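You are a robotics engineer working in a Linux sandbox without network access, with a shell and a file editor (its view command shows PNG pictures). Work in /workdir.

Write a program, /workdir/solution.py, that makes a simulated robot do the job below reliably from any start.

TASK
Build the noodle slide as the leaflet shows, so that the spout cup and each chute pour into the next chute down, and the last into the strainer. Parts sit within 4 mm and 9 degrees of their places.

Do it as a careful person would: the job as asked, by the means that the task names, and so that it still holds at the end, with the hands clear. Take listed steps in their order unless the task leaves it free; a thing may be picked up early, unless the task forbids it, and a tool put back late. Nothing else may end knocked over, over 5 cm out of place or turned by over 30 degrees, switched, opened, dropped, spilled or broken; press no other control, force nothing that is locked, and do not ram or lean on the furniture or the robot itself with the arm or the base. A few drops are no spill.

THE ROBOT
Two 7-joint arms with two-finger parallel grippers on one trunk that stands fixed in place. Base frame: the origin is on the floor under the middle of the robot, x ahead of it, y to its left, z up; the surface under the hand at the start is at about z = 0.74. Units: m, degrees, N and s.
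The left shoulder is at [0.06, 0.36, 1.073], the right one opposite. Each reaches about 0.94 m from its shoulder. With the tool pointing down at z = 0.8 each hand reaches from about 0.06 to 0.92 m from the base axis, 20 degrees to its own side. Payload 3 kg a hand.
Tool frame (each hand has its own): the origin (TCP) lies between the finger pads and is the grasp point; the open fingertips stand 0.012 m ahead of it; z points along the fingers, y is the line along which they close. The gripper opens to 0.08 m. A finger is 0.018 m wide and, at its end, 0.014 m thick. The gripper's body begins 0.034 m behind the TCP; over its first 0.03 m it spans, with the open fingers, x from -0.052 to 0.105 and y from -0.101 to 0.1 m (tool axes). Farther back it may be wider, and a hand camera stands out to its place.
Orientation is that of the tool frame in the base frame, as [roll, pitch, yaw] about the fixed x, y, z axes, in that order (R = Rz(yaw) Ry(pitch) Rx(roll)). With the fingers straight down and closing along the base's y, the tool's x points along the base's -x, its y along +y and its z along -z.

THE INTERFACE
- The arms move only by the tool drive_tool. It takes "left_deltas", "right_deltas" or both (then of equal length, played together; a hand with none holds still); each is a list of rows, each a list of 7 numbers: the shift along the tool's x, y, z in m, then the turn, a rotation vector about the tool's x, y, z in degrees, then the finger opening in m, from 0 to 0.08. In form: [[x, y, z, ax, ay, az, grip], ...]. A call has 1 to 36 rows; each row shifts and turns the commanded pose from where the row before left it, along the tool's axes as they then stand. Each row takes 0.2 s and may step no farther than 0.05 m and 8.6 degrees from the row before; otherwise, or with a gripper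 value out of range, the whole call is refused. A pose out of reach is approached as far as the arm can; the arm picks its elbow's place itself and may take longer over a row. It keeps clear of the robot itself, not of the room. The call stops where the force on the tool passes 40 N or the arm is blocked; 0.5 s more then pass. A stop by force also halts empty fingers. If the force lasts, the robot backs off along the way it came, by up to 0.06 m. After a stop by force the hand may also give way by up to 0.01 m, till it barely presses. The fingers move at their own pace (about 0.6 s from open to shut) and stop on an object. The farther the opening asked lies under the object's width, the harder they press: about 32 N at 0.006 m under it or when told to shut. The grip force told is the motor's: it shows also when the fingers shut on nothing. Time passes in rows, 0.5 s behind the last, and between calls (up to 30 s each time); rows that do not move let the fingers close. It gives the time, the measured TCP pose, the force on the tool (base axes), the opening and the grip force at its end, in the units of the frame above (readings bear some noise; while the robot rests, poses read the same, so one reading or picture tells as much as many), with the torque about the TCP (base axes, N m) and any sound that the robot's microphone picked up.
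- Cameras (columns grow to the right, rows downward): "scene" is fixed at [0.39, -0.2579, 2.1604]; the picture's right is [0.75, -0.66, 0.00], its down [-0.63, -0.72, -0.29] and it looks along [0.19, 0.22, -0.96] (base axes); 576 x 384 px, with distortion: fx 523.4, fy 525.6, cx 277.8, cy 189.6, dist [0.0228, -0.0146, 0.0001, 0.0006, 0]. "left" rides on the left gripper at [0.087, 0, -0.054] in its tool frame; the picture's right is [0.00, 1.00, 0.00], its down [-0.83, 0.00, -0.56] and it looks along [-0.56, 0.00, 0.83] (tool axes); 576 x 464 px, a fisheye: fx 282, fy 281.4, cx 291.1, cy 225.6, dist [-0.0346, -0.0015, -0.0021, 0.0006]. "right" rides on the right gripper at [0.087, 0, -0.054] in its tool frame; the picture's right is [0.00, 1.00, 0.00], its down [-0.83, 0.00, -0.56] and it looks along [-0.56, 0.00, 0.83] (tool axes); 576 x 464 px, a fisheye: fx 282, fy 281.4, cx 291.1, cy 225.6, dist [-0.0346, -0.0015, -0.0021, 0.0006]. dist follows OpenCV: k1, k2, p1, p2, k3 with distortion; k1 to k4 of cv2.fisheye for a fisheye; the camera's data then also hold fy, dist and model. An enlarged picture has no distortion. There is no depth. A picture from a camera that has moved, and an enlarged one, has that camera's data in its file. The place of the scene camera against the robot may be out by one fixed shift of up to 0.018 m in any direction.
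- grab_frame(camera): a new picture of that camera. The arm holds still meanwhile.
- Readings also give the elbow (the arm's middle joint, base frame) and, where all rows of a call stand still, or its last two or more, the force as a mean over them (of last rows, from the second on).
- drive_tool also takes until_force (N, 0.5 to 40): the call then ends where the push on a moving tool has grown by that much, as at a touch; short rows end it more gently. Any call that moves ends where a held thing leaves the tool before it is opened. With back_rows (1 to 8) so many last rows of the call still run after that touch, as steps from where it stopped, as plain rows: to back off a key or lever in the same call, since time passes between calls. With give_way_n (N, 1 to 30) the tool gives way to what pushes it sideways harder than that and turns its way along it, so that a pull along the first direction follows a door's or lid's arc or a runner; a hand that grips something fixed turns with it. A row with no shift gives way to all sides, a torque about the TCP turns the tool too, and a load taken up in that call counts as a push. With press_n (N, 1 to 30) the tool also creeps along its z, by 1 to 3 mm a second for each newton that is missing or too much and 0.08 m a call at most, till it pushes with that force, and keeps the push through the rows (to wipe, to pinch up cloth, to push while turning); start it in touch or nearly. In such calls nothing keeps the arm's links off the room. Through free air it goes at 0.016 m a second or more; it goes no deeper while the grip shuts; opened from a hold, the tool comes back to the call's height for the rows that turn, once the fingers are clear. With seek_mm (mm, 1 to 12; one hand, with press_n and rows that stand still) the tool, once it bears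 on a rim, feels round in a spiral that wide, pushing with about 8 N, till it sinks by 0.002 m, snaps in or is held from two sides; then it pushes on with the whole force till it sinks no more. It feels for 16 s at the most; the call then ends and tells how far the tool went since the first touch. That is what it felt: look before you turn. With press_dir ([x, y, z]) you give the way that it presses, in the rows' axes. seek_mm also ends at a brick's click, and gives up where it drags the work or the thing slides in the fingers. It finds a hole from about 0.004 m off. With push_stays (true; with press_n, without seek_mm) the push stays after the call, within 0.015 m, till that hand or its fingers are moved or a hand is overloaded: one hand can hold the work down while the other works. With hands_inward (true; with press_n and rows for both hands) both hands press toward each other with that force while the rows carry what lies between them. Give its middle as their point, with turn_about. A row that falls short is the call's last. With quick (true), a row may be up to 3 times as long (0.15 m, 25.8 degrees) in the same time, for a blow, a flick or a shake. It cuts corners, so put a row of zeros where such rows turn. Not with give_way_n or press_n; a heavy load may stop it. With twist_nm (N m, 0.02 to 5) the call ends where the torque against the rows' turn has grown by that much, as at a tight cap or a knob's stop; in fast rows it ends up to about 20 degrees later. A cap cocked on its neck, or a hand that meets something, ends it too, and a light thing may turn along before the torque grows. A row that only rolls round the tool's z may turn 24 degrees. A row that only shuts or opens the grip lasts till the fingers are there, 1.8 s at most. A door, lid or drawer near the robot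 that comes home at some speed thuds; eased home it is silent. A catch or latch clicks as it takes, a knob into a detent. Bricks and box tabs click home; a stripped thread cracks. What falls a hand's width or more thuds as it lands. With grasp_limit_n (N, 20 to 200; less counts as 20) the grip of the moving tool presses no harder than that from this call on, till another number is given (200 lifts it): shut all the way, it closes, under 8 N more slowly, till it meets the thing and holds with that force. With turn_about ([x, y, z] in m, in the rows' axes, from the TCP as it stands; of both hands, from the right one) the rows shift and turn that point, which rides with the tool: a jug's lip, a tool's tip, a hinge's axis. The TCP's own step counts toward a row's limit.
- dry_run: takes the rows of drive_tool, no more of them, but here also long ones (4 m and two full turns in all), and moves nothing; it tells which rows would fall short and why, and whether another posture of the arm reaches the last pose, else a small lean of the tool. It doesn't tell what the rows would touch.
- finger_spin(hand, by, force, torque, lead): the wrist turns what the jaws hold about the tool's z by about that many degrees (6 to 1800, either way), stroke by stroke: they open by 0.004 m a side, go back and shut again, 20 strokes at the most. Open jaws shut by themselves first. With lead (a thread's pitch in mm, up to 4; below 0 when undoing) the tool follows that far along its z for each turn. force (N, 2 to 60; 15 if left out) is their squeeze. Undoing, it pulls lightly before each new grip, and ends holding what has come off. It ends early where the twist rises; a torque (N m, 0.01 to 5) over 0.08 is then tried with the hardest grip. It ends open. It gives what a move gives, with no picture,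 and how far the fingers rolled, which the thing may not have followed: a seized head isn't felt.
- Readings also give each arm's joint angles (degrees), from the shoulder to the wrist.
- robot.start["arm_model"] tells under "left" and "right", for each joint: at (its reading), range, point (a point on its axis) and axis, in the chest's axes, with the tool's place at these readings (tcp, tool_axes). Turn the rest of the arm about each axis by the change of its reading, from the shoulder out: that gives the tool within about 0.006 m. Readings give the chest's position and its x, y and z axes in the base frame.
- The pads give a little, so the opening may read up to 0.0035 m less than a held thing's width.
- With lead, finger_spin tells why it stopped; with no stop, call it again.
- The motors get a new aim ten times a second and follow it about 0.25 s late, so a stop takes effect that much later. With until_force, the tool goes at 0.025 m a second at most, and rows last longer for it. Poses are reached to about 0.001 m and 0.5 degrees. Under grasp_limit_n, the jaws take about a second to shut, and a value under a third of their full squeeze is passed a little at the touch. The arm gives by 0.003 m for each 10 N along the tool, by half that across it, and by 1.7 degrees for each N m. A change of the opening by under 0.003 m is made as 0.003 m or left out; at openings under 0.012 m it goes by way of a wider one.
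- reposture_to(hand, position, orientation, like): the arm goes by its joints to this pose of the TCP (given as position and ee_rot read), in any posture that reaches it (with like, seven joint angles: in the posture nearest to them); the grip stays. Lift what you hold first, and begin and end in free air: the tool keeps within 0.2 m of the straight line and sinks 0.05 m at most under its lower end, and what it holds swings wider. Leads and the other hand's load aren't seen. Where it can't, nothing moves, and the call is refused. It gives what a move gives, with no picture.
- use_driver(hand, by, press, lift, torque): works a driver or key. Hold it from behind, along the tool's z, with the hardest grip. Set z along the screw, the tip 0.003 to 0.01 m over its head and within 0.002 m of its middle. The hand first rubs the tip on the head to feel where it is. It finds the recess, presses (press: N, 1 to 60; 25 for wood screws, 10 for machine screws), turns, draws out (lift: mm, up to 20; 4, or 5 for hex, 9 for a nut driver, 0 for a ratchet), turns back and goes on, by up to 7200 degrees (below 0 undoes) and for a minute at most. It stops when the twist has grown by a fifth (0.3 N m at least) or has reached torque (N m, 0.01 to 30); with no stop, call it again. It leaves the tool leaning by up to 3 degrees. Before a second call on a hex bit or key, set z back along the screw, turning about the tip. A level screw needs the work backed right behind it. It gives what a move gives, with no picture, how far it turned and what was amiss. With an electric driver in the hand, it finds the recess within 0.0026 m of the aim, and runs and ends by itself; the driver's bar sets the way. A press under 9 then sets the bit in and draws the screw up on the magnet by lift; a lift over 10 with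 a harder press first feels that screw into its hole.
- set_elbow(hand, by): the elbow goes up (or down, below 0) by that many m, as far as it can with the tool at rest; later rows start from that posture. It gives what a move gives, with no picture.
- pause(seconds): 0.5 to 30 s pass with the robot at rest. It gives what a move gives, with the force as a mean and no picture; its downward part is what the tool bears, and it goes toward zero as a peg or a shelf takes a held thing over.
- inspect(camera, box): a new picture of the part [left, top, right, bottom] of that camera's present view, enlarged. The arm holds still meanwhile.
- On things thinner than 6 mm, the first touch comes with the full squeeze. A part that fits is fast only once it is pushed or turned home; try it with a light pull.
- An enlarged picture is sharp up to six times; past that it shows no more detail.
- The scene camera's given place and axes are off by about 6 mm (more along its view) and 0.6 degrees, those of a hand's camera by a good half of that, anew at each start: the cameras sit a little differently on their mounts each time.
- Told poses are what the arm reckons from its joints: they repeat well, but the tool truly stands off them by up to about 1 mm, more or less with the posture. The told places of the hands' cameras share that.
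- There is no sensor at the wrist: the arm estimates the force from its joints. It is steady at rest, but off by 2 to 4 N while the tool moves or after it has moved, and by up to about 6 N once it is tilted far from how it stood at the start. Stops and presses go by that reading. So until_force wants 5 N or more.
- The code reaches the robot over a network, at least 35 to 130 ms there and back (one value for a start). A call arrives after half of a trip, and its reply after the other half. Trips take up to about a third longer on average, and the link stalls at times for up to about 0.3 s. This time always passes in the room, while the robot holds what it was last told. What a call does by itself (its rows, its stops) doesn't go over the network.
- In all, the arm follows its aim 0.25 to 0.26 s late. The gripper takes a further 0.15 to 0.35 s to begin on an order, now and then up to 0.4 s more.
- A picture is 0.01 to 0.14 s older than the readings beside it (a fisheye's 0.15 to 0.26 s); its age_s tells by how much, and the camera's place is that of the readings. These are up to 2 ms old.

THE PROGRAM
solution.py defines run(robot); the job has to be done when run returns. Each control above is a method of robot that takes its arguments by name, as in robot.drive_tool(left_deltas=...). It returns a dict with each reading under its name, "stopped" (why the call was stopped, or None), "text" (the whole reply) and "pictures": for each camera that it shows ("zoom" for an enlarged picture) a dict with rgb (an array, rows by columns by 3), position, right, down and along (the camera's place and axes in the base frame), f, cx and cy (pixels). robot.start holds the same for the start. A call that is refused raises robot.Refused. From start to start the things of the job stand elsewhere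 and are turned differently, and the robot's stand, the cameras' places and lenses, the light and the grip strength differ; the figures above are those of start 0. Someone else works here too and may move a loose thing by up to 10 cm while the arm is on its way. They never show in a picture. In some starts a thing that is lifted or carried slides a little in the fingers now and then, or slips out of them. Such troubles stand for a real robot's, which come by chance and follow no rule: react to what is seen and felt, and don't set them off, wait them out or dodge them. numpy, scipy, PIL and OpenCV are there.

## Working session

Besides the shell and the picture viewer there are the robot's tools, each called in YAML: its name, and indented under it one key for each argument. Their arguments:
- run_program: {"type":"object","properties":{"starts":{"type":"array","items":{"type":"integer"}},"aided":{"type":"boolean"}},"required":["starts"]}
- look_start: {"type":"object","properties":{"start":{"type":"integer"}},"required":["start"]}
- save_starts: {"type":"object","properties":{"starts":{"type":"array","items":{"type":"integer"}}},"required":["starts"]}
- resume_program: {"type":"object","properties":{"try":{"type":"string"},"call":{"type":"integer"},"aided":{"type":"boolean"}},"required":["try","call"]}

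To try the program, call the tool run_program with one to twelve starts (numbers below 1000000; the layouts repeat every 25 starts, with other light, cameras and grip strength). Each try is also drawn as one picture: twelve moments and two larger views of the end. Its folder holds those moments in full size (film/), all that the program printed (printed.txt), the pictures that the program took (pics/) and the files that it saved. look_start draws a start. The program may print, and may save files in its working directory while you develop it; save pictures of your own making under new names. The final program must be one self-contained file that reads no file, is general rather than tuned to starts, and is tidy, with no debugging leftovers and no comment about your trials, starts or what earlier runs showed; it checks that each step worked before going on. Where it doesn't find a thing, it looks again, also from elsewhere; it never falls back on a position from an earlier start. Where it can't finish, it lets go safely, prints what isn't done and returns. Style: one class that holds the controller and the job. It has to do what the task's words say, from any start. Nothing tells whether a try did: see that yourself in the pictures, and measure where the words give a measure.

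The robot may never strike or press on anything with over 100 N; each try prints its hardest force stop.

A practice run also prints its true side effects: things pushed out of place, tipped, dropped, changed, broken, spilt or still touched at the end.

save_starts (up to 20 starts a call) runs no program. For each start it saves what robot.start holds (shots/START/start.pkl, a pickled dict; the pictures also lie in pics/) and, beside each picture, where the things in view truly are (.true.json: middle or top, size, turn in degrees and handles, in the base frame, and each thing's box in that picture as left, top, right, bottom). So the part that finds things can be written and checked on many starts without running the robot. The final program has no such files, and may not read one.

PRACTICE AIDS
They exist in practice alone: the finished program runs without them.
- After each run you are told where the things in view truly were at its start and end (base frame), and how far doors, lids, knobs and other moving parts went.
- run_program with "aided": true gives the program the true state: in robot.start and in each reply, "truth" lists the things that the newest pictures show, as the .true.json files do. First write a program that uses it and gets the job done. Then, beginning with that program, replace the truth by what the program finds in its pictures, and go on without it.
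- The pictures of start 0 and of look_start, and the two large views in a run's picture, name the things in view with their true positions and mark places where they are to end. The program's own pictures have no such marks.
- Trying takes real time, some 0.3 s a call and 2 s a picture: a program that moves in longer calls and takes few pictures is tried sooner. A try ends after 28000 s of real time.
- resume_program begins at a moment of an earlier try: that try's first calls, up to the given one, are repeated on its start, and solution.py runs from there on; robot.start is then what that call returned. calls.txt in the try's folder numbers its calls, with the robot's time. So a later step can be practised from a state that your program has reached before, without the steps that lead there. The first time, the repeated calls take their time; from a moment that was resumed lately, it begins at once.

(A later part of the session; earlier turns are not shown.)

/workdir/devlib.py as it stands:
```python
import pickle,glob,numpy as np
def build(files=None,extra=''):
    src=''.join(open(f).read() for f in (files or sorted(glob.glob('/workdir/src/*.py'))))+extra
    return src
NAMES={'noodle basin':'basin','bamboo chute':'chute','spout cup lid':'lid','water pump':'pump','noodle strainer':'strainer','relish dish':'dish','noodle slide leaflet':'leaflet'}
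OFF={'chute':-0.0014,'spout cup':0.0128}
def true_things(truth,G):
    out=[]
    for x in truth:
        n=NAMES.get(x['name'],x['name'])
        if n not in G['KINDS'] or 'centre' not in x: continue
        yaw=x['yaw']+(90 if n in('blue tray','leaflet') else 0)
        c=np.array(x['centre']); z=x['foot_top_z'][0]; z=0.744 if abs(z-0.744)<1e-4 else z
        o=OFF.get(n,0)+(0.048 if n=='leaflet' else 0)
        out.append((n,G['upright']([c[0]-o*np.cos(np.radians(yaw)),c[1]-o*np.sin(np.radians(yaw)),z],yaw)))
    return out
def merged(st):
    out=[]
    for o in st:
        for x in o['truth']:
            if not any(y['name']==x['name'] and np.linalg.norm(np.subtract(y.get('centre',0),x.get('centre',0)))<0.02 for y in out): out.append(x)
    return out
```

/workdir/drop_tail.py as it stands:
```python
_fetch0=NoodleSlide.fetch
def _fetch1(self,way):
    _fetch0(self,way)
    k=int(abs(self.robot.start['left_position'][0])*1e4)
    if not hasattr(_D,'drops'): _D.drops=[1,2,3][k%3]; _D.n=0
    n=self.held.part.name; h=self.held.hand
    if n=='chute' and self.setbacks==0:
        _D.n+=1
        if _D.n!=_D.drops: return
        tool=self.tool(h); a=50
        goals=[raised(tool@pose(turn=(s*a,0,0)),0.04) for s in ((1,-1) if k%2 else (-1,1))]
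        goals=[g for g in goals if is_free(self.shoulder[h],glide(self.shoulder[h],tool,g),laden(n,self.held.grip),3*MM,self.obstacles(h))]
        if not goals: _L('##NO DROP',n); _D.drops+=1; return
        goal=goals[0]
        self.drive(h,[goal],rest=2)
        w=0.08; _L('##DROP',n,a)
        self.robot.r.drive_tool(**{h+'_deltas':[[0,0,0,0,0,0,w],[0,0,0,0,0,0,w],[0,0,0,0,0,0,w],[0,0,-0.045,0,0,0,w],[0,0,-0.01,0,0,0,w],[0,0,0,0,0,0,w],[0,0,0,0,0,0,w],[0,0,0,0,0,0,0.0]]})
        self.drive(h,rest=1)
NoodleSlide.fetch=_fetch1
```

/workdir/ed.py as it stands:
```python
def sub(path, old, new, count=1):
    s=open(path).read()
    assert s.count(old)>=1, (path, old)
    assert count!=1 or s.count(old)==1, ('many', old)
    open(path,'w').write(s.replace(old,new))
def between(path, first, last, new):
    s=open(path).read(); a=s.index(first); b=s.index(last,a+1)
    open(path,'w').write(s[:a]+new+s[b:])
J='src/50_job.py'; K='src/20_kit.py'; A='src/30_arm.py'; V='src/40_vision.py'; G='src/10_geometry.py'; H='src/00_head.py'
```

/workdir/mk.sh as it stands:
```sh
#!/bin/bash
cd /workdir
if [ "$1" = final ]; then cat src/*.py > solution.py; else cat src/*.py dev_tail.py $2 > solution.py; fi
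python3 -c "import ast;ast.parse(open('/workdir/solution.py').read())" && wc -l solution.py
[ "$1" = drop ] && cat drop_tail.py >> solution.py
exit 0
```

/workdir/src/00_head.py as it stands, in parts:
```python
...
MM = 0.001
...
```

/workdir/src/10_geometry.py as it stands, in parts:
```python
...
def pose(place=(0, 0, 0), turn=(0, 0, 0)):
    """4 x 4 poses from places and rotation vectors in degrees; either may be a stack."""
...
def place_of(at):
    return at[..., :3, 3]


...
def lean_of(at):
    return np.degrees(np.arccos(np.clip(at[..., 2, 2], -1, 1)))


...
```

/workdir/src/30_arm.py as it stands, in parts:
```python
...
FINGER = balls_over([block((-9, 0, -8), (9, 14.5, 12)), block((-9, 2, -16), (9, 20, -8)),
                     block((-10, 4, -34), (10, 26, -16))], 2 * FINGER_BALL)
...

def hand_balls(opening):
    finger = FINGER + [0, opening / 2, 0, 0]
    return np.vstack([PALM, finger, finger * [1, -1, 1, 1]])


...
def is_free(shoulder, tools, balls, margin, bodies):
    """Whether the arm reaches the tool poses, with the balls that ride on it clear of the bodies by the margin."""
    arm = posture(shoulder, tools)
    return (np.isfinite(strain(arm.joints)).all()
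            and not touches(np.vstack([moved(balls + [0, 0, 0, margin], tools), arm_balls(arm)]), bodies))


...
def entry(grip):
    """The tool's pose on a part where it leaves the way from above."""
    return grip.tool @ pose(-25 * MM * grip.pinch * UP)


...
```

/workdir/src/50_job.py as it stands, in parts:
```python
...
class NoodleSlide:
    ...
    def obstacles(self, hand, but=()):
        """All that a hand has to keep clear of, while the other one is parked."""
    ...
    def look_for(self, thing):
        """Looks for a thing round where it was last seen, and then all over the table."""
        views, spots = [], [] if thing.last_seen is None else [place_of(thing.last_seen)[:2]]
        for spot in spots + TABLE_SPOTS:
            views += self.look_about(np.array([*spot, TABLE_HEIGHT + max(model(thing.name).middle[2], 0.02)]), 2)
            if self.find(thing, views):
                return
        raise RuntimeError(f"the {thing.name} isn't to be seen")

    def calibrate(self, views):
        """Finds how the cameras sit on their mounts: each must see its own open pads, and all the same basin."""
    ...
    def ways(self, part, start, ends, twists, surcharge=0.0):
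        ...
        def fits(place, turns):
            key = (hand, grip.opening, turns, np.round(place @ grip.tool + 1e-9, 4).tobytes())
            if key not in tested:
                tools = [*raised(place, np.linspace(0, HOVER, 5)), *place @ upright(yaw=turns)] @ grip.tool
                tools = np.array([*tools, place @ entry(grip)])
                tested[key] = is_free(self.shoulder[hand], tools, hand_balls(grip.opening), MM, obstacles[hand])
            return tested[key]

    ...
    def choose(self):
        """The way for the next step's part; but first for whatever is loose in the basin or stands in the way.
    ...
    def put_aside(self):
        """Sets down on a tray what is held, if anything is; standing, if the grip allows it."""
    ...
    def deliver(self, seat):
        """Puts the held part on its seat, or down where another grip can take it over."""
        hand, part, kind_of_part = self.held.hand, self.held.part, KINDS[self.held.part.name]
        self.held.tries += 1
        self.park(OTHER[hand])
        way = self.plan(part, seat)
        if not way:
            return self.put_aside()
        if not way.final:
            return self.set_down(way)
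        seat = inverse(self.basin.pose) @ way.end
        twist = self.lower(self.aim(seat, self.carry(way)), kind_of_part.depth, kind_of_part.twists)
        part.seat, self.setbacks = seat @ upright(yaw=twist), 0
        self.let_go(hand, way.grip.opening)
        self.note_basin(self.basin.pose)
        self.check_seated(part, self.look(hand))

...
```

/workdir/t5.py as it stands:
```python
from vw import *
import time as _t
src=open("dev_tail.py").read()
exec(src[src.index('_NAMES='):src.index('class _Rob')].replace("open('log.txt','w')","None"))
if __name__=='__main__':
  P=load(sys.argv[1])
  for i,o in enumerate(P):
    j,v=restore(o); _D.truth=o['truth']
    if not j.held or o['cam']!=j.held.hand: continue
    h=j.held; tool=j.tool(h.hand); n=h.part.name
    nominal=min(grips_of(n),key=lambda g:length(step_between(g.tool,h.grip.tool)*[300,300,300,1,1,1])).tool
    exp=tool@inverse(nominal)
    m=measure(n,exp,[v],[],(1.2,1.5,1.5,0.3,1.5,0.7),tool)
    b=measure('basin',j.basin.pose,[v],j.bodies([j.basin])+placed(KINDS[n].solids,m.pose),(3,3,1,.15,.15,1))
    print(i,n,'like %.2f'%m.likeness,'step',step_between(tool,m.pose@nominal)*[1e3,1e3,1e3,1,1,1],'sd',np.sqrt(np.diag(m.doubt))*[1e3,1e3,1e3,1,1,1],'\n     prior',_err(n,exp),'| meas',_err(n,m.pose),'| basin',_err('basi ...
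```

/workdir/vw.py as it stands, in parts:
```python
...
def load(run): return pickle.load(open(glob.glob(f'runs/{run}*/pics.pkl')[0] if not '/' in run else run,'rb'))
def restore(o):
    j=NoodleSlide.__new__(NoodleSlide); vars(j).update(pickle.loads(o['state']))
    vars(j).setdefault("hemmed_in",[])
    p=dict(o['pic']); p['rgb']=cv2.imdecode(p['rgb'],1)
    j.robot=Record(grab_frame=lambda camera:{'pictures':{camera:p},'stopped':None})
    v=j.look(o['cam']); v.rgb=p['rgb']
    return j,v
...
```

View /workdir/runs/051_start410/film.png

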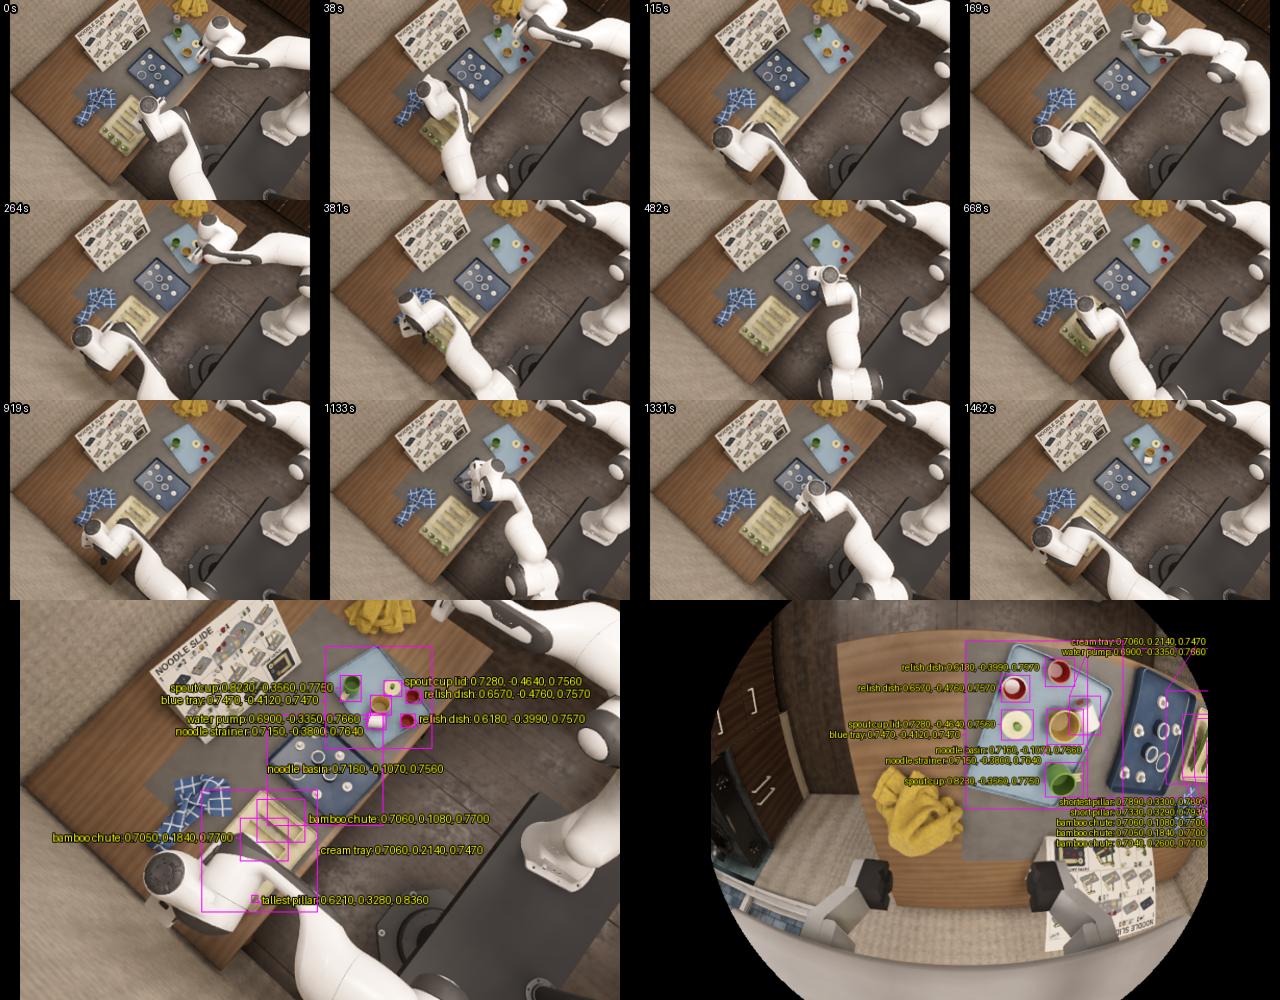

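```bash
cd /workdir; cat > e17.py <<'E'
from ed import *
sub(A,'''def hand_balls(opening):
    finger = FINGER + [0, opening / 2, 0, 0]
''','''def hand_balls(*openings):
    finger = np.vstack([FINGER + [0, opening / 2, 0, 0] for opening in openings])
''')
sub(J,'''                tools = np.array([*tools, place @ entry(grip)])
                tested[key] = is_free(self.shoulder[hand], tools, hand_balls(grip.opening), MM, obstacles[hand])
''','''                tools, balls = np.array([*tools, place @ entry(grip)]), hand_balls(grip.opening, grip.width)
                tested[key] = is_free(self.shoulder[hand], tools, balls, MM, obstacles[hand])
''')
sub(J,'''        """Looks for a thing round where it was last seen, and then all over the table."""
''','''        """Looks for a thing round where it was last seen, then all over the table. It may be caught on a held part."""
''')
sub(J,'''                return
        raise RuntimeError(f"the {thing.name} isn't to be seen")
''','''                return
        self.put_aside()
        raise RuntimeError(f"the {thing.name} isn't to be seen")
''')
E
python3 e17.py; ./mk.sh; awk 'length>120' src/*.py; cat > t60.py <<'E'
from t5 import *
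import vw; from t5 import _D,_true,_err
P=load('051_start410')
o=[o for o in P if o['call']==93][0]
j=restore(o)[0]
for _ in range(4):
    t0=time.time()
    try: w=j.choose()
    except RuntimeError as e: print(e); break
    print(w.part.name,w.hand,place_of(w.part.pose),'lean %.0f'%lean_of(w.part.pose),'->',place_of(w.end),'lean %.0f w %.0f effort %.1f %.1fs'%(lean_of(w.end),1000*w.grip.width,w.effort,time.time()-t0), place_of(w.part.pose@w.grip.tool)); w.part.pose=w.end; w.part.shifts+=1
    if getattr(w,'final',0): break
E
python3 t60.py; ls tplan*; sed -n 1,40p tplan.py
```

```text
1894 solution.py
strainer right [ 0.73 -0.37  0.74] lean 0 -> [ 0.8  -0.49  0.74] lean 0 w 62 effort 0.4 8.3s [ 0.73 -0.37  0.78]
pump right [ 0.69 -0.33  0.77] lean 90 -> [ 0.67 -0.32  0.77] lean 90 w 44 effort 8.8 17.9s [ 0.68 -0.37  0.77]
pump right [ 0.67 -0.32  0.77] lean 90 -> [ 0.7  -0.37  0.74] lean 0 w 44 effort 15.5 6.4s [ 0.68 -0.37  0.77]
pump right [ 0.7  -0.37  0.74] lean 0 -> [ 0.83 -0.12  0.75] lean 0 w 44 effort 1.2 0.4s [ 0.7  -0.37  0.78]
tplan.py
tplan0.py
from devlib import *
import time,sys,truths,pickle
exec(build())
np.set_printoptions(precision=2,suppress=True,linewidth=200)
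def job_for(s):
    st=pickle.load(open(f'shots/{s}/start.pkl','rb'))
    j=NoodleSlide(Record(start=st)); j.last_hand=None
    for n,a in true_things(truths.truth(s),globals()): next(t for t in j.things if t.name==n and t.pose is None).pose=a
    if j.things[3].pose is None: j.things[3].pose=upright((max(0.97,apply(j.basin.pose,model('basin').points)[:,0].max()+0.025),j.basin.pose[1,3],0.74))
    if j.things[1].pose is None:
        c=j.things[2]; ys=[t.pose[1,3] for t in j.known(j.things) if t.name in('pump','dish','lid','strainer','spout cup')]
        j.things[1].pose=upright((0.745 if c.pose[0,3]>0.68 else 0.695,(min(ys)+max(ys))/2,0.74))
    if s in (1,6,10): j.things[1].pose={1:upright((0.695,-0.22,0.74)),6:upright((0.734,-0.385,0.74),1),10:upright((0.748,-0.412,0.74),-16)}[s]
    return j
def settool(j,h,a):
    j.reading=dict(j.reading); j.reading[h+'_position']=place_of(a); j.reading[h+'_ee_rot']=Rotation.from_matrix(a[:3,:3]).as_euler('xyz',degrees=True)
if __name__=='__main__':
  for s in [int(a) for a in sys.argv[1:]] or range(25):
    j=job_for(s); t0=time.time()
    if len(j.known(j.things))<17: print(s,'missing',[t.name for t in j.things if t.pose is None]); continue
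    b0=j.basin.pose; j.slide_basin=lambda h,path,g,f:(j.note_basin(path[-1]),h)[1]; h=j.draw_basin_near()
    out=f'{s} {h} shift {(place_of(j.basin.pose)-place_of(b0))[:2]} turn {wrap(yaw_of(j.basin.pose)-yaw_of(b0)):.0f} t{time.time()-t0:.0f}:'
    for h in HANDS: settool(j,h,j.parking(h))
    for name,seat_ in STEPS:
        for k in range(3):
            try: w=j.choose()
            except RuntimeError:
                out+=f' {name}:NONE'; next(p for p in j.parts if p.name==name and p.seat is None).seat=seat_; break
            if not hasattr(w,'final'): w.final=False; out+=' CLEAR '+w.part.name
            part=w.part
            o=HANDS[1-HANDS.index(w.hand)]
            if not j.way_to(o,j.parking(o)): out+=' !PARK'
            settool(j,o,j.parking(o))
            tilt=(180-lean_of(w.grip.tool))*np.sign(-w.grip.tool[2,0])
            j.opening[w.hand]=w.grip.opening
            r1=j.way_to(w.hand,raised(part.pose@w.grip.tool,HOVER))
            settool(j,w.hand,raised(w.end,HOVER)@w.grip.tool)
            if w.effort>2.5 or not w.final or not r1: out+=f" {name[:9]}{'' if w.final else '*'}:{w.hand[0]}{tilt:.0f}/{w.effort:.1f}{'B' if 0.02<w.grip.width<0.03 else ''}{'N' if w.grip.opening-w.grip.width<0.01 else ''}{'@%.0f'%(1000*w.grip.tool[0,3]) if w.grip.tool[0,3] else ''}{'' if r1 else '!R1'}"
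            part.pose=w.end; part.shifts+=1
            if w.final: part.seat=inverse(j.basin.pose)@w.end; break
```

```bash
cd /workdir; sed -n 40,60p tplan.py; (timeout 570 python3 tplan.py 0 2 4 6 8 10 12 14 16 18 20 22 24 > r1.txt 2>&1 & timeout 570 python3 tplan.py 1 3 5 7 9 11 13 15 17 19 21 23 > r2.txt 2>&1; wait); cat r1.txt r2.txt | sort -n | cut -c1-260
```

```text
            if w.final: part.seat=inverse(j.basin.pose)@w.end; break
        j.note_basin(j.basin.pose)
    print(out,'t%.0f'%(time.time()-t0),flush=True)
0 right shift [-0.14 -0.02] turn 0 t1: t5
1 right shift [-0.13  0.  ] turn 0 t2: spout cup:r-40/3.8 t6
2 right shift [-0.14  0.  ] turn 0 t0: t4
3 right shift [-0.09  0.02] turn 30 t1: chute:l0/4.8@-45 t5
4 left shift [-0.1  0. ] turn 0 t0: t4
5 left shift [-0.09  0.  ] turn 0 t0: chute*:l0/5.0 t5
6 right shift [-0.09 -0.04] turn -90 t2: pump:r-50/11.2 spout cup:r-50/4.9 t9
7 right shift [-0.11  0.  ] turn 0 t0: spout cup*:r-20/5.9 t6
8 left shift [-0.13  0.  ] turn 0 t0: t4
9 right shift [-0.11  0.  ] turn 0 t0: spout cup:r-20/3.2 t4
10 left shift [-0.08  0.04] turn 0 t1: CLEAR spout cup pump*:r10/0.2 pump*:r-40/15.6@-4 tallest p*:l0/5.2 t12
11 left shift [-0.1  0. ] turn 0 t0: pump*:r-40/8.6 chute*:l-10/5.5 spout cup*:r-50/8.6 t12
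12 right shift [-0.12 -0.04] turn 0 t1: spout cup*:r-10/5.1 t10
13 left shift [-0.12  0.  ] turn 0 t0: chute:l-10/3.0@45 chute:l0/3.6@-30 t4
14 right shift [-0.15  0.  ] turn 0 t0: chute:l0/4.2@-30 t5
15 left shift [-0.11 -0.04] turn 0 t2: chute:l-10/3.0@-45 chute:l0/2.9@-30 t6
16 left shift [-0.12  0.  ] turn 0 t2: t5
17 right shift [-0.13 -0.02] turn 0 t1: chute:r-40/6.2N@-45 t7
18 right shift [-0.09 -0.04] turn -60 t3: spout cup:r-50/9.7 t11
19 left shift [-0.09  0.02] turn 0 t1: chute:l10/3.5@-45 t10
20 left shift [-0.1  0. ] turn 0 t0: chute:r-10/2.9@30 spout cup:r-40/6.4 t7
21 right shift [-0.12 -0.02] turn 0 t0: chute:l0/3.0N@15 spout cup*:r-30/11.0 t8
22 left shift [-0.13  0.  ] turn 0 t0: chute:r-10/3.0@-45 t4
23 left shift [-0.09  0.02] turn 0 t2: tallest p:l-40/2.9 t14
24 right shift [-0.15  0.  ] turn 0 t0: chute:r-30/3.5@-45 t4
```

run_program:
  starts: [435,426,427,429,430,432,438,439]
  aided: true

```text
start 435: the program ran to its end; ended at 565 s after 253 calls; force stops 0; side effects: none; picture: runs/052_start435/film.png
truly, at the start (base frame, m): noodle basin middle [0.796, -0.132, 0.756], turned 178.0 degrees; shortest pillar middle [0.789, 0.33, 0.769], turned 1.0 degrees; short pillar middle [0.733, 0.329, 0.793], turned 1.0 degrees; tall pillar middle [0.677, 0.328, 0.818], turned 1.0 degrees; tallest pillar middle [0.621, 0.328, 0.836], turned 1.0 degrees; bamboo chute middle [0.706, 0.108, 0.77], turned 1.0 degrees; bamboo chute middle [0.705, 0.184, 0.77], turned 1.0 degrees; bamboo chute middle [0.704, 0.26, 0.77], turned 1.0 degrees; spout cup middle [0.85, -0.424, 0.775], turned 142.0 degrees; spout cup lid middle [0.728, -0.463, 0.756], turned 164.0 degrees; water pump middle [0.934, -0.513, 0.768], turned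 -4.0 degrees; noodle strainer middle [0.729, -0.368, 0.764], turned -101.0 degrees; relish dish middle [0.618, -0.395, 0.757], turned -170.0 degrees; relish dish middle [0.657, -0.476, 0.757], turned 76.0 degrees; cream tray middle [0.706, 0.214, 0.747], turned 1.0 degrees; blue tray middle [0.748, -0.412, 0.747], turned -106.0 degrees
truly, at the end (base frame, m): noodle basin middle [0.716, -0.096, 0.756], turned 177.0 degrees; shortest pillar middle [0.681, -0.02, 0.777], turned 177.0 degrees; short pillar middle [0.626, -0.101, 0.801], turned 178.0 degrees; tall pillar middle [0.708, -0.162, 0.826], turned 177.0 degrees; tallest pillar middle [0.818, -0.167, 0.844], turned 88.0 degrees; bamboo chute middle [0.68, -0.02, 0.813], turned -3.0 degrees; bamboo chute middle [0.626, -0.103, 0.862], turned 88.0 degrees; bamboo chute middle [0.71, -0.162, 0.911], turned 177.0 degrees; spout cup middle [0.806, -0.167, 0.953], turned 178.0 degrees; spout cup lid middle [0.819, -0.168, 0.989], turned 46.0 degrees; water pump middle [0.826, -0.105, 0.779], turned 176.0 degrees; noodle strainer middle [0.777, -0.035, 0.766], turned -163.0 degrees; relish dish middle [0.753, -0.111, 0.777], turned -4.0 degrees; relish dish middle [0.691, -0.091, 0.777], turned -94.0 degrees; cream tray middle [0.706, 0.214, 0.747], turned 1.0 degrees; blue tray middle [0.748, -0.412, 0.747], turned -106.0 degrees
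Trouble: the basin didn't slide along.
Trouble: the grip has to be planned anew.
The noodle slide is built.
VERDICT ok

start 426: the program ran to its end; ended at 438 s after 213 calls; force stops 0; side effects: none; picture: runs/052_start426/film.png
truly, at the start (base frame, m): noodle basin middle [0.758, 0.061, 0.756], turned -91.0 degrees; shortest pillar middle [0.747, 0.532, 0.769], turned -5.0 degrees; short pillar middle [0.691, 0.537, 0.793], turned -5.0 degrees; tall pillar middle [0.636, 0.542, 0.818], turned -5.0 degrees; tallest pillar middle [0.58, 0.547, 0.836], turned -5.0 degrees; bamboo chute middle [0.641, 0.32, 0.77], turned -5.0 degrees; bamboo chute middle [0.648, 0.395, 0.77], turned -5.0 degrees; bamboo chute middle [0.655, 0.471, 0.77], turned -5.0 degrees; spout cup middle [0.88, -0.243, 0.771], turned -5.0 degrees; spout cup lid middle [0.708, -0.258, 0.756], turned 152.0 degrees; water pump middle [0.793, -0.251, 0.771], turned 161.0 degrees; noodle strainer middle [0.694, -0.151, 0.764], turned -126.0 degrees; relish dish middle [0.59, -0.14, 0.757], turned -159.0 degrees; relish dish middle [0.62, -0.262, 0.757], turned -34.0 degrees; blue tray middle [0.695, -0.22, 0.747], turned -90.0 degrees; cream tray middle [0.653, 0.425, 0.747], turned -5.0 degrees
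truly, at the end (base frame, m): noodle basin middle [0.626, 0.059, 0.756], turned -91.0 degrees; shortest pillar middle [0.551, 0.022, 0.777], turned -91.0 degrees; short pillar middle [0.632, -0.032, 0.801], turned -91.0 degrees; tall pillar middle [0.692, 0.052, 0.826], turned -91.0 degrees; tallest pillar middle [0.694, 0.163, 0.844], turned -91.0 degrees; bamboo chute middle [0.551, 0.02, 0.813], turned 89.0 degrees; bamboo chute middle [0.633, -0.032, 0.862], turned 179.0 degrees; bamboo chute middle [0.692, 0.054, 0.911], turned -91.0 degrees; spout cup middle [0.693, 0.15, 0.953], turned -92.0 degrees; spout cup lid middle [0.694, 0.163, 0.989], turned 46.0 degrees; water pump middle [0.632, 0.168, 0.779], turned 179.0 degrees; noodle strainer middle [0.563, 0.118, 0.766], turned -16.0 degrees; relish dish middle [0.639, 0.097, 0.777], turned 143.0 degrees; relish dish middle [0.622, 0.032, 0.777], turned -97.0 degrees; cream tray middle [0.653, 0.425, 0.747], turned -5.0 degrees; blue tray middle [0.695, -0.22, 0.747], turned -90.0 degrees
Trouble: the strainer isn't where it was.
Trouble: the grip has to be planned anew.
The noodle slide is built.
VERDICT ok

start 427: the program ran to its end; ended at 420 s after 204 calls; force stops 0; side effects: none; picture: runs/052_start427/film.png
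truly, at the start (base frame, m): noodle basin middle [0.767, 0.012, 0.756], turned -87.0 degrees; shortest pillar middle [0.73, 0.473, 0.769], turned 3.0 degrees; short pillar middle [0.674, 0.471, 0.793], turned 3.0 degrees; tall pillar middle [0.618, 0.468, 0.818], turned 3.0 degrees; tallest pillar middle [0.562, 0.466, 0.836], turned 3.0 degrees; bamboo chute middle [0.654, 0.249, 0.77], turned 3.0 degrees; bamboo chute middle [0.651, 0.324, 0.77], turned 3.0 degrees; bamboo chute middle [0.647, 0.4, 0.77], turned 3.0 degrees; spout cup middle [0.819, -0.221, 0.775], turned -52.0 degrees; spout cup lid middle [0.726, -0.326, 0.756], turned 91.0 degrees; water pump middle [0.816, -0.342, 0.771], turned -56.0 degrees; noodle strainer middle [0.65, -0.212, 0.764], turned -27.0 degrees; relish dish middle [0.567, -0.231, 0.757], turned 93.0 degrees; relish dish middle [0.616, -0.322, 0.757], turned -177.0 degrees; cream tray middle [0.651, 0.355, 0.747], turned 3.0 degrees; blue tray middle [0.695, -0.27, 0.747], turned -90.0 degrees
truly, at the end (base frame, m): noodle basin middle [0.631, 0.01, 0.756], turned -88.0 degrees; shortest pillar middle [0.558, -0.03, 0.777], turned -88.0 degrees; short pillar middle [0.643, -0.079, 0.801], turned -88.0 degrees; tall pillar middle [0.698, 0.008, 0.826], turned -88.0 degrees; tallest pillar middle [0.693, 0.117, 0.844], turned 2.0 degrees; bamboo chute middle [0.558, -0.032, 0.813], turned 92.0 degrees; bamboo chute middle [0.644, -0.079, 0.862], turned -178.0 degrees; bamboo chute middle [0.698, 0.009, 0.911], turned -88.0 degrees; spout cup middle [0.694, 0.104, 0.953], turned -88.0 degrees; spout cup lid middle [0.693, 0.118, 0.989], turned -65.0 degrees; water pump middle [0.632, 0.121, 0.779], turned 0.0 degrees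; noodle strainer middle [0.566, 0.066, 0.766], turned -118.0 degrees; relish dish middle [0.642, 0.049, 0.777], turned -137.0 degrees; relish dish middle [0.629, -0.016, 0.777], turned 105.0 degrees; blue tray middle [0.695, -0.27, 0.747], turned -90.0 degrees; cream tray middle [0.651, 0.354, 0.747], turned 3.0 degrees
Trouble: the grip has to be planned anew.
The noodle slide is built.
VERDICT ok

start 429: the program ran to its end; ended at 404 s after 196 calls; force stops 0; side effects: none; picture: runs/052_start429/film.png
truly, at the start (base frame, m): noodle basin middle [0.741, -0.074, 0.756], turned -87.0 degrees; shortest pillar middle [0.739, 0.365, 0.769], turned 0.0 degrees; short pillar middle [0.683, 0.365, 0.793], turned 0.0 degrees; tall pillar middle [0.627, 0.365, 0.818], turned 0.0 degrees; tallest pillar middle [0.571, 0.365, 0.836], turned 0.0 degrees; bamboo chute middle [0.653, 0.144, 0.77], turned 0.0 degrees; bamboo chute middle [0.653, 0.22, 0.77], turned 0.0 degrees; bamboo chute middle [0.653, 0.296, 0.77], turned 0.0 degrees; spout cup middle [0.799, -0.323, 0.775], turned 168.0 degrees; spout cup lid middle [0.661, -0.446, 0.756], turned -95.0 degrees; water pump middle [0.769, -0.454, 0.771], turned 103.0 degrees; noodle strainer middle [0.673, -0.288, 0.764], turned 113.0 degrees; relish dish middle [0.595, -0.325, 0.757], turned -180.0 degrees; relish dish middle [0.595, -0.415, 0.757], turned 180.0 degrees; cream tray middle [0.655, 0.25, 0.747], turned 0.0 degrees; blue tray middle [0.695, -0.37, 0.747], turned -90.0 degrees
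truly, at the end (base frame, m): noodle basin middle [0.641, -0.075, 0.756], turned -87.0 degrees; shortest pillar middle [0.568, -0.116, 0.777], turned -87.0 degrees; short pillar middle [0.653, -0.165, 0.801], turned -177.0 degrees; tall pillar middle [0.707, -0.077, 0.826], turned -177.0 degrees; tallest pillar middle [0.702, 0.033, 0.844], turned 2.0 degrees; bamboo chute middle [0.568, -0.118, 0.813], turned 93.0 degrees; bamboo chute middle [0.655, -0.165, 0.862], turned -177.0 degrees; bamboo chute middle [0.707, -0.075, 0.911], turned -87.0 degrees; spout cup middle [0.703, 0.02, 0.953], turned -86.0 degrees; spout cup lid middle [0.702, 0.033, 0.989], turned 41.0 degrees; water pump middle [0.639, 0.035, 0.779], turned -91.0 degrees; noodle strainer middle [0.574, -0.021, 0.766], turned 135.0 degrees; relish dish middle [0.651, -0.037, 0.777], turned 175.0 degrees; relish dish middle [0.638, -0.101, 0.777], turned 90.0 degrees; cream tray middle [0.655, 0.25, 0.747], turned 0.0 degrees; blue tray middle [0.695, -0.37, 0.747], turned -90.0 degrees
The noodle slide is built.
VERDICT ok

start 430: the program ran to its end; ended at 465 s after 223 calls; force stops 0; side effects: none; picture: runs/052_start430/film.png
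truly, at the start (base frame, m): noodle basin middle [0.737, -0.113, 0.756], turned -94.0 degrees; shortest pillar middle [0.741, 0.33, 0.769], turned 0.0 degrees; short pillar middle [0.685, 0.33, 0.793], turned 0.0 degrees; tall pillar middle [0.629, 0.33, 0.818], turned 0.0 degrees; tallest pillar middle [0.573, 0.33, 0.836], turned 0.0 degrees; bamboo chute middle [0.656, 0.109, 0.77], turned 0.0 degrees; bamboo chute middle [0.656, 0.185, 0.77], turned 0.0 degrees; bamboo chute middle [0.689, 0.273, 0.77], turned 5.0 degrees; spout cup middle [0.833, -0.367, 0.775], turned -33.0 degrees; spout cup lid middle [0.69, -0.475, 0.756], turned 180.0 degrees; water pump middle [0.774, -0.486, 0.771], turned -156.0 degrees; noodle strainer middle [0.72, -0.395, 0.764], turned -90.0 degrees; relish dish middle [0.633, -0.399, 0.757], turned -15.0 degrees; relish dish middle [0.595, -0.465, 0.757], turned 180.0 degrees; cream tray middle [0.657, 0.215, 0.747], turned 0.0 degrees; blue tray middle [0.695, -0.42, 0.747], turned -90.0 degrees
truly, at the end (base frame, m): noodle basin middle [0.648, -0.113, 0.756], turned -94.0 degrees; shortest pillar middle [0.571, -0.146, 0.777], turned 86.0 degrees; short pillar middle [0.65, -0.204, 0.801], turned 175.0 degrees; tall pillar middle [0.714, -0.123, 0.826], turned 177.0 degrees; tallest pillar middle [0.721, -0.013, 0.844], turned 87.0 degrees; bamboo chute middle [0.572, -0.147, 0.813], turned 86.0 degrees; bamboo chute middle [0.652, -0.204, 0.862], turned 176.0 degrees; bamboo chute middle [0.714, -0.121, 0.911], turned -94.0 degrees; spout cup middle [0.72, -0.025, 0.953], turned -93.0 degrees; spout cup lid middle [0.721, -0.012, 0.989], turned 22.0 degrees; water pump middle [0.66, -0.004, 0.779], turned 175.0 degrees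; noodle strainer middle [0.589, -0.052, 0.766], turned 175.0 degrees; relish dish middle [0.663, -0.076, 0.777], turned -15.0 degrees; relish dish middle [0.642, -0.139, 0.777], turned 113.0 degrees; blue tray middle [0.695, -0.42, 0.747], turned -90.0 degrees; cream tray middle [0.657, 0.215, 0.747], turned 0.0 degrees
The noodle slide is built.
VERDICT ok

start 432: the program ran to its end; ended at 484 s after 229 calls; force stops 0; side effects: none; picture: runs/052_start432/film.png
truly, at the start (base frame, m): noodle basin middle [0.753, 0.069, 0.756], turned -87.0 degrees; shortest pillar middle [0.739, 0.515, 0.769], turned 0.0 degrees; short pillar middle [0.683, 0.515, 0.793], turned 0.0 degrees; tall pillar middle [0.627, 0.515, 0.818], turned 0.0 degrees; tallest pillar middle [0.571, 0.515, 0.836], turned 0.0 degrees; bamboo chute middle [0.653, 0.294, 0.77], turned 0.0 degrees; bamboo chute middle [0.653, 0.37, 0.77], turned 0.0 degrees; bamboo chute middle [0.653, 0.446, 0.77], turned 0.0 degrees; spout cup middle [0.886, -0.209, 0.771], turned 69.0 degrees; spout cup lid middle [0.69, -0.275, 0.756], turned 180.0 degrees; water pump middle [0.761, -0.189, 0.771], turned -180.0 degrees; noodle strainer middle [0.682, -0.195, 0.764], turned -106.0 degrees; relish dish middle [0.573, -0.177, 0.757], turned -24.0 degrees; relish dish middle [0.593, -0.244, 0.757], turned -93.0 degrees; cream tray middle [0.655, 0.4, 0.747], turned 0.0 degrees; blue tray middle [0.695, -0.22, 0.747], turned -90.0 degrees
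truly, at the end (base frame, m): noodle basin middle [0.642, 0.054, 0.756], turned -88.0 degrees; shortest pillar middle [0.569, 0.013, 0.777], turned -87.0 degrees; short pillar middle [0.654, -0.036, 0.801], turned -87.0 degrees; tall pillar middle [0.709, 0.051, 0.826], turned -88.0 degrees; tallest pillar middle [0.704, 0.162, 0.844], turned 2.0 degrees; bamboo chute middle [0.569, 0.011, 0.813], turned 93.0 degrees; bamboo chute middle [0.656, -0.036, 0.862], turned -177.0 degrees; bamboo chute middle [0.709, 0.053, 0.911], turned -88.0 degrees; spout cup middle [0.705, 0.149, 0.953], turned -88.0 degrees; spout cup lid middle [0.704, 0.161, 0.989], turned 81.0 degrees; water pump middle [0.641, 0.164, 0.779], turned -179.0 degrees; noodle strainer middle [0.576, 0.109, 0.766], turned 169.0 degrees; relish dish middle [0.653, 0.092, 0.777], turned -114.0 degrees; relish dish middle [0.639, 0.027, 0.777], turned -99.0 degrees; blue tray middle [0.695, -0.22, 0.747], turned -90.0 degrees; cream tray middle [0.655, 0.4, 0.747], turned 0.0 degrees
Trouble: the basin isn't where it was.
The noodle slide is built.
VERDICT ok

start 438: the program ran to its end; ended at 421 s after 201 calls; force stops 0; side effects: none; picture: runs/052_start438/film.png
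truly, at the start (base frame, m): noodle basin middle [0.743, -0.119, 0.756], turned -93.0 degrees; shortest pillar middle [0.722, 0.326, 0.769], turned 0.0 degrees; short pillar middle [0.666, 0.327, 0.793], turned 0.0 degrees; tall pillar middle [0.61, 0.327, 0.818], turned 0.0 degrees; tallest pillar middle [0.554, 0.327, 0.836], turned 0.0 degrees; bamboo chute middle [0.594, 0.121, 0.771], turned -178.0 degrees; bamboo chute middle [0.636, 0.182, 0.77], turned 0.0 degrees; bamboo chute middle [0.636, 0.258, 0.77], turned 0.0 degrees; spout cup middle [0.81, -0.367, 0.775], turned -165.0 degrees; spout cup lid middle [0.662, -0.49, 0.756], turned -69.0 degrees; water pump middle [0.887, -0.514, 0.768], turned -61.0 degrees; noodle strainer middle [0.69, -0.375, 0.764], turned 180.0 degrees; relish dish middle [0.586, -0.397, 0.757], turned 73.0 degrees; relish dish middle [0.609, -0.331, 0.757], turned -2.0 degrees; cream tray middle [0.637, 0.212, 0.747], turned 0.0 degrees; blue tray middle [0.695, -0.42, 0.747], turned -90.0 degrees
truly, at the end (base frame, m): noodle basin middle [0.626, -0.12, 0.756], turned -93.0 degrees; shortest pillar middle [0.549, -0.153, 0.777], turned -93.0 degrees; short pillar middle [0.629, -0.211, 0.801], turned 178.0 degrees; tall pillar middle [0.691, -0.129, 0.826], turned 177.0 degrees; tallest pillar middle [0.698, -0.019, 0.844], turned -93.0 degrees; bamboo chute middle [0.549, -0.155, 0.813], turned 87.0 degrees; bamboo chute middle [0.631, -0.211, 0.862], turned 177.0 degrees; bamboo chute middle [0.691, -0.127, 0.911], turned -94.0 degrees; spout cup middle [0.697, -0.031, 0.953], turned -93.0 degrees; spout cup lid middle [0.699, -0.018, 0.989], turned -61.0 degrees; water pump middle [0.636, -0.01, 0.779], turned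 83.0 degrees; noodle strainer middle [0.565, -0.058, 0.766], turned 10.0 degrees; relish dish middle [0.62, -0.146, 0.777], turned 66.0 degrees; relish dish middle [0.64, -0.082, 0.777], turned -111.0 degrees; blue tray middle [0.695, -0.42, 0.747], turned -90.0 degrees; cream tray middle [0.637, 0.212, 0.747], turned 0.0 degrees
The noodle slide is built.
VERDICT ok

start 439: the program ran to its end; ended at 426 s after 206 calls; force stops 0; side effects: none; picture: runs/052_start439/film.png
truly, at the start (base frame, m): noodle basin middle [0.835, -0.036, 0.756], turned -94.0 degrees; shortest pillar middle [0.785, 0.423, 0.769], turned -2.0 degrees; short pillar middle [0.729, 0.425, 0.793], turned -2.0 degrees; tall pillar middle [0.673, 0.427, 0.818], turned -2.0 degrees; tallest pillar middle [0.617, 0.429, 0.836], turned -2.0 degrees; bamboo chute middle [0.691, 0.205, 0.77], turned -2.0 degrees; bamboo chute middle [0.694, 0.281, 0.77], turned -2.0 degrees; bamboo chute middle [0.697, 0.357, 0.77], turned -2.0 degrees; spout cup middle [0.845, -0.273, 0.775], turned -90.0 degrees; spout cup lid middle [0.716, -0.396, 0.756], turned -74.0 degrees; water pump middle [0.832, -0.373, 0.771], turned 172.0 degrees; noodle strainer middle [0.72, -0.284, 0.764], turned -92.0 degrees; relish dish middle [0.645, -0.275, 0.757], turned 180.0 degrees; relish dish middle [0.645, -0.365, 0.757], turned 180.0 degrees; blue tray middle [0.745, -0.32, 0.747], turned -90.0 degrees; cream tray middle [0.697, 0.311, 0.747], turned -2.0 degrees
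truly, at the end (base frame, m): noodle basin middle [0.682, -0.037, 0.756], turned -94.0 degrees; shortest pillar middle [0.604, -0.069, 0.777], turned -94.0 degrees; short pillar middle [0.683, -0.128, 0.801], turned 176.0 degrees; tall pillar middle [0.747, -0.047, 0.826], turned 176.0 degrees; tallest pillar middle [0.756, 0.062, 0.844], turned -95.0 degrees; bamboo chute middle [0.604, -0.071, 0.813], turned 86.0 degrees; bamboo chute middle [0.685, -0.128, 0.862], turned 176.0 degrees; bamboo chute middle [0.747, -0.046, 0.911], turned -95.0 degrees; spout cup middle [0.755, 0.05, 0.953], turned -96.0 degrees; spout cup lid middle [0.757, 0.063, 0.989], turned 164.0 degrees; water pump middle [0.694, 0.072, 0.779], turned -94.0 degrees; noodle strainer middle [0.622, 0.026, 0.766], turned -80.0 degrees; relish dish middle [0.696, 0.0, 0.777], turned 130.0 degrees; relish dish middle [0.675, -0.063, 0.777], turned 166.0 degrees; cream tray middle [0.697, 0.311, 0.747], turned -2.0 degrees; blue tray middle [0.745, -0.32, 0.747], turned -90.0 degrees
The noodle slide is built.
VERDICT ok
```

```bash
cd /workdir; rm -rf src_old10; cp -r src src_old10; ./mk.sh final; python3 - <<'E'
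import ast,re,collections
s=open('solution.py').read(); t=ast.parse(s)
words=collections.Counter(re.findall(r'[A-Za-z_]\w*',s))
defs=set()
for n in ast.walk(t):
    if isinstance(n,(ast.FunctionDef,ast.ClassDef)): defs.add(n.name)
    if isinstance(n,ast.Name) and isinstance(n.ctx,ast.Store): defs.add(n.id)
    if isinstance(n,ast.alias): defs.add(n.asname or n.name)
    if isinstance(n,ast.keyword) and n.arg: pass
print('once:',[d for d in defs if words[d]<2])
for f in ast.walk(t):
    if isinstance(f,ast.FunctionDef):
        st={n.id for n in ast.walk(f) if isinstance(n,ast.Name) and isinstance(n.ctx,ast.Store)}|{a.arg for a in f.args.args}
        ld={n.id for n in ast.walk(f) if isinstance(n,ast.Name) and isinstance(n.ctx,ast.Load)}
        u=st-ld-{'_','self'}
        if u: print(f.name,u)
kw={n.arg for n in ast.walk(t) if isinstance(n,ast.keyword) and n.arg}
print('kw once:',[k for k in kw if words[k]<2])
print('classes',[n.name for n in ast.walk(t) if isinstance(n,ast.ClassDef)])
E
grep -n "open(\|truth\|print(\|pickle\|import " solution.py; grep -n "#" solution.py | grep -v -- "-----"
```

```text
1781 solution.py
once: ['__init__']
kw once: ['keepdims', 'loss']
classes ['NoodleSlide']
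7:from functools import lru_cache, partial
8:from itertools import islice
9:from types import SimpleNamespace as Record
11:import cv2
12:import numpy as np
13:from scipy.optimize import least_squares
14:from scipy.spatial.transform import Rotation
1764:                    print(f"Trouble: {told}.")
1775:            print("The noodle slide is built.")
1777:            print("Not done:", ", ".join(name for name, _ in self.open_steps()) or "the last check")
402:# The leaflet's steps: which kind of part goes where, in the basin's frame.
418:# The table stands in a corner: a wall runs along its left side, beyond the cream tray.
608:COLOURS = ("dark", "red", "green", "yellow", "navy", "blue", "paper", "cream", "white")  # the rarer ones first
610:# How far a thing may be from where it is expected, in mm and degrees, each from firm to loose.
1007:# A wall twists out of a weak pinch; to turn the basin, the fingers stand askew across it like a fork.
1009:# A hand waits far enough out that its elbow stays ahead of its shoulder, and can't swing out against the wall.
1011:# Poses of the left hand as (x, y, z, yaw, tilt); the right hand's are their mirror images.
```

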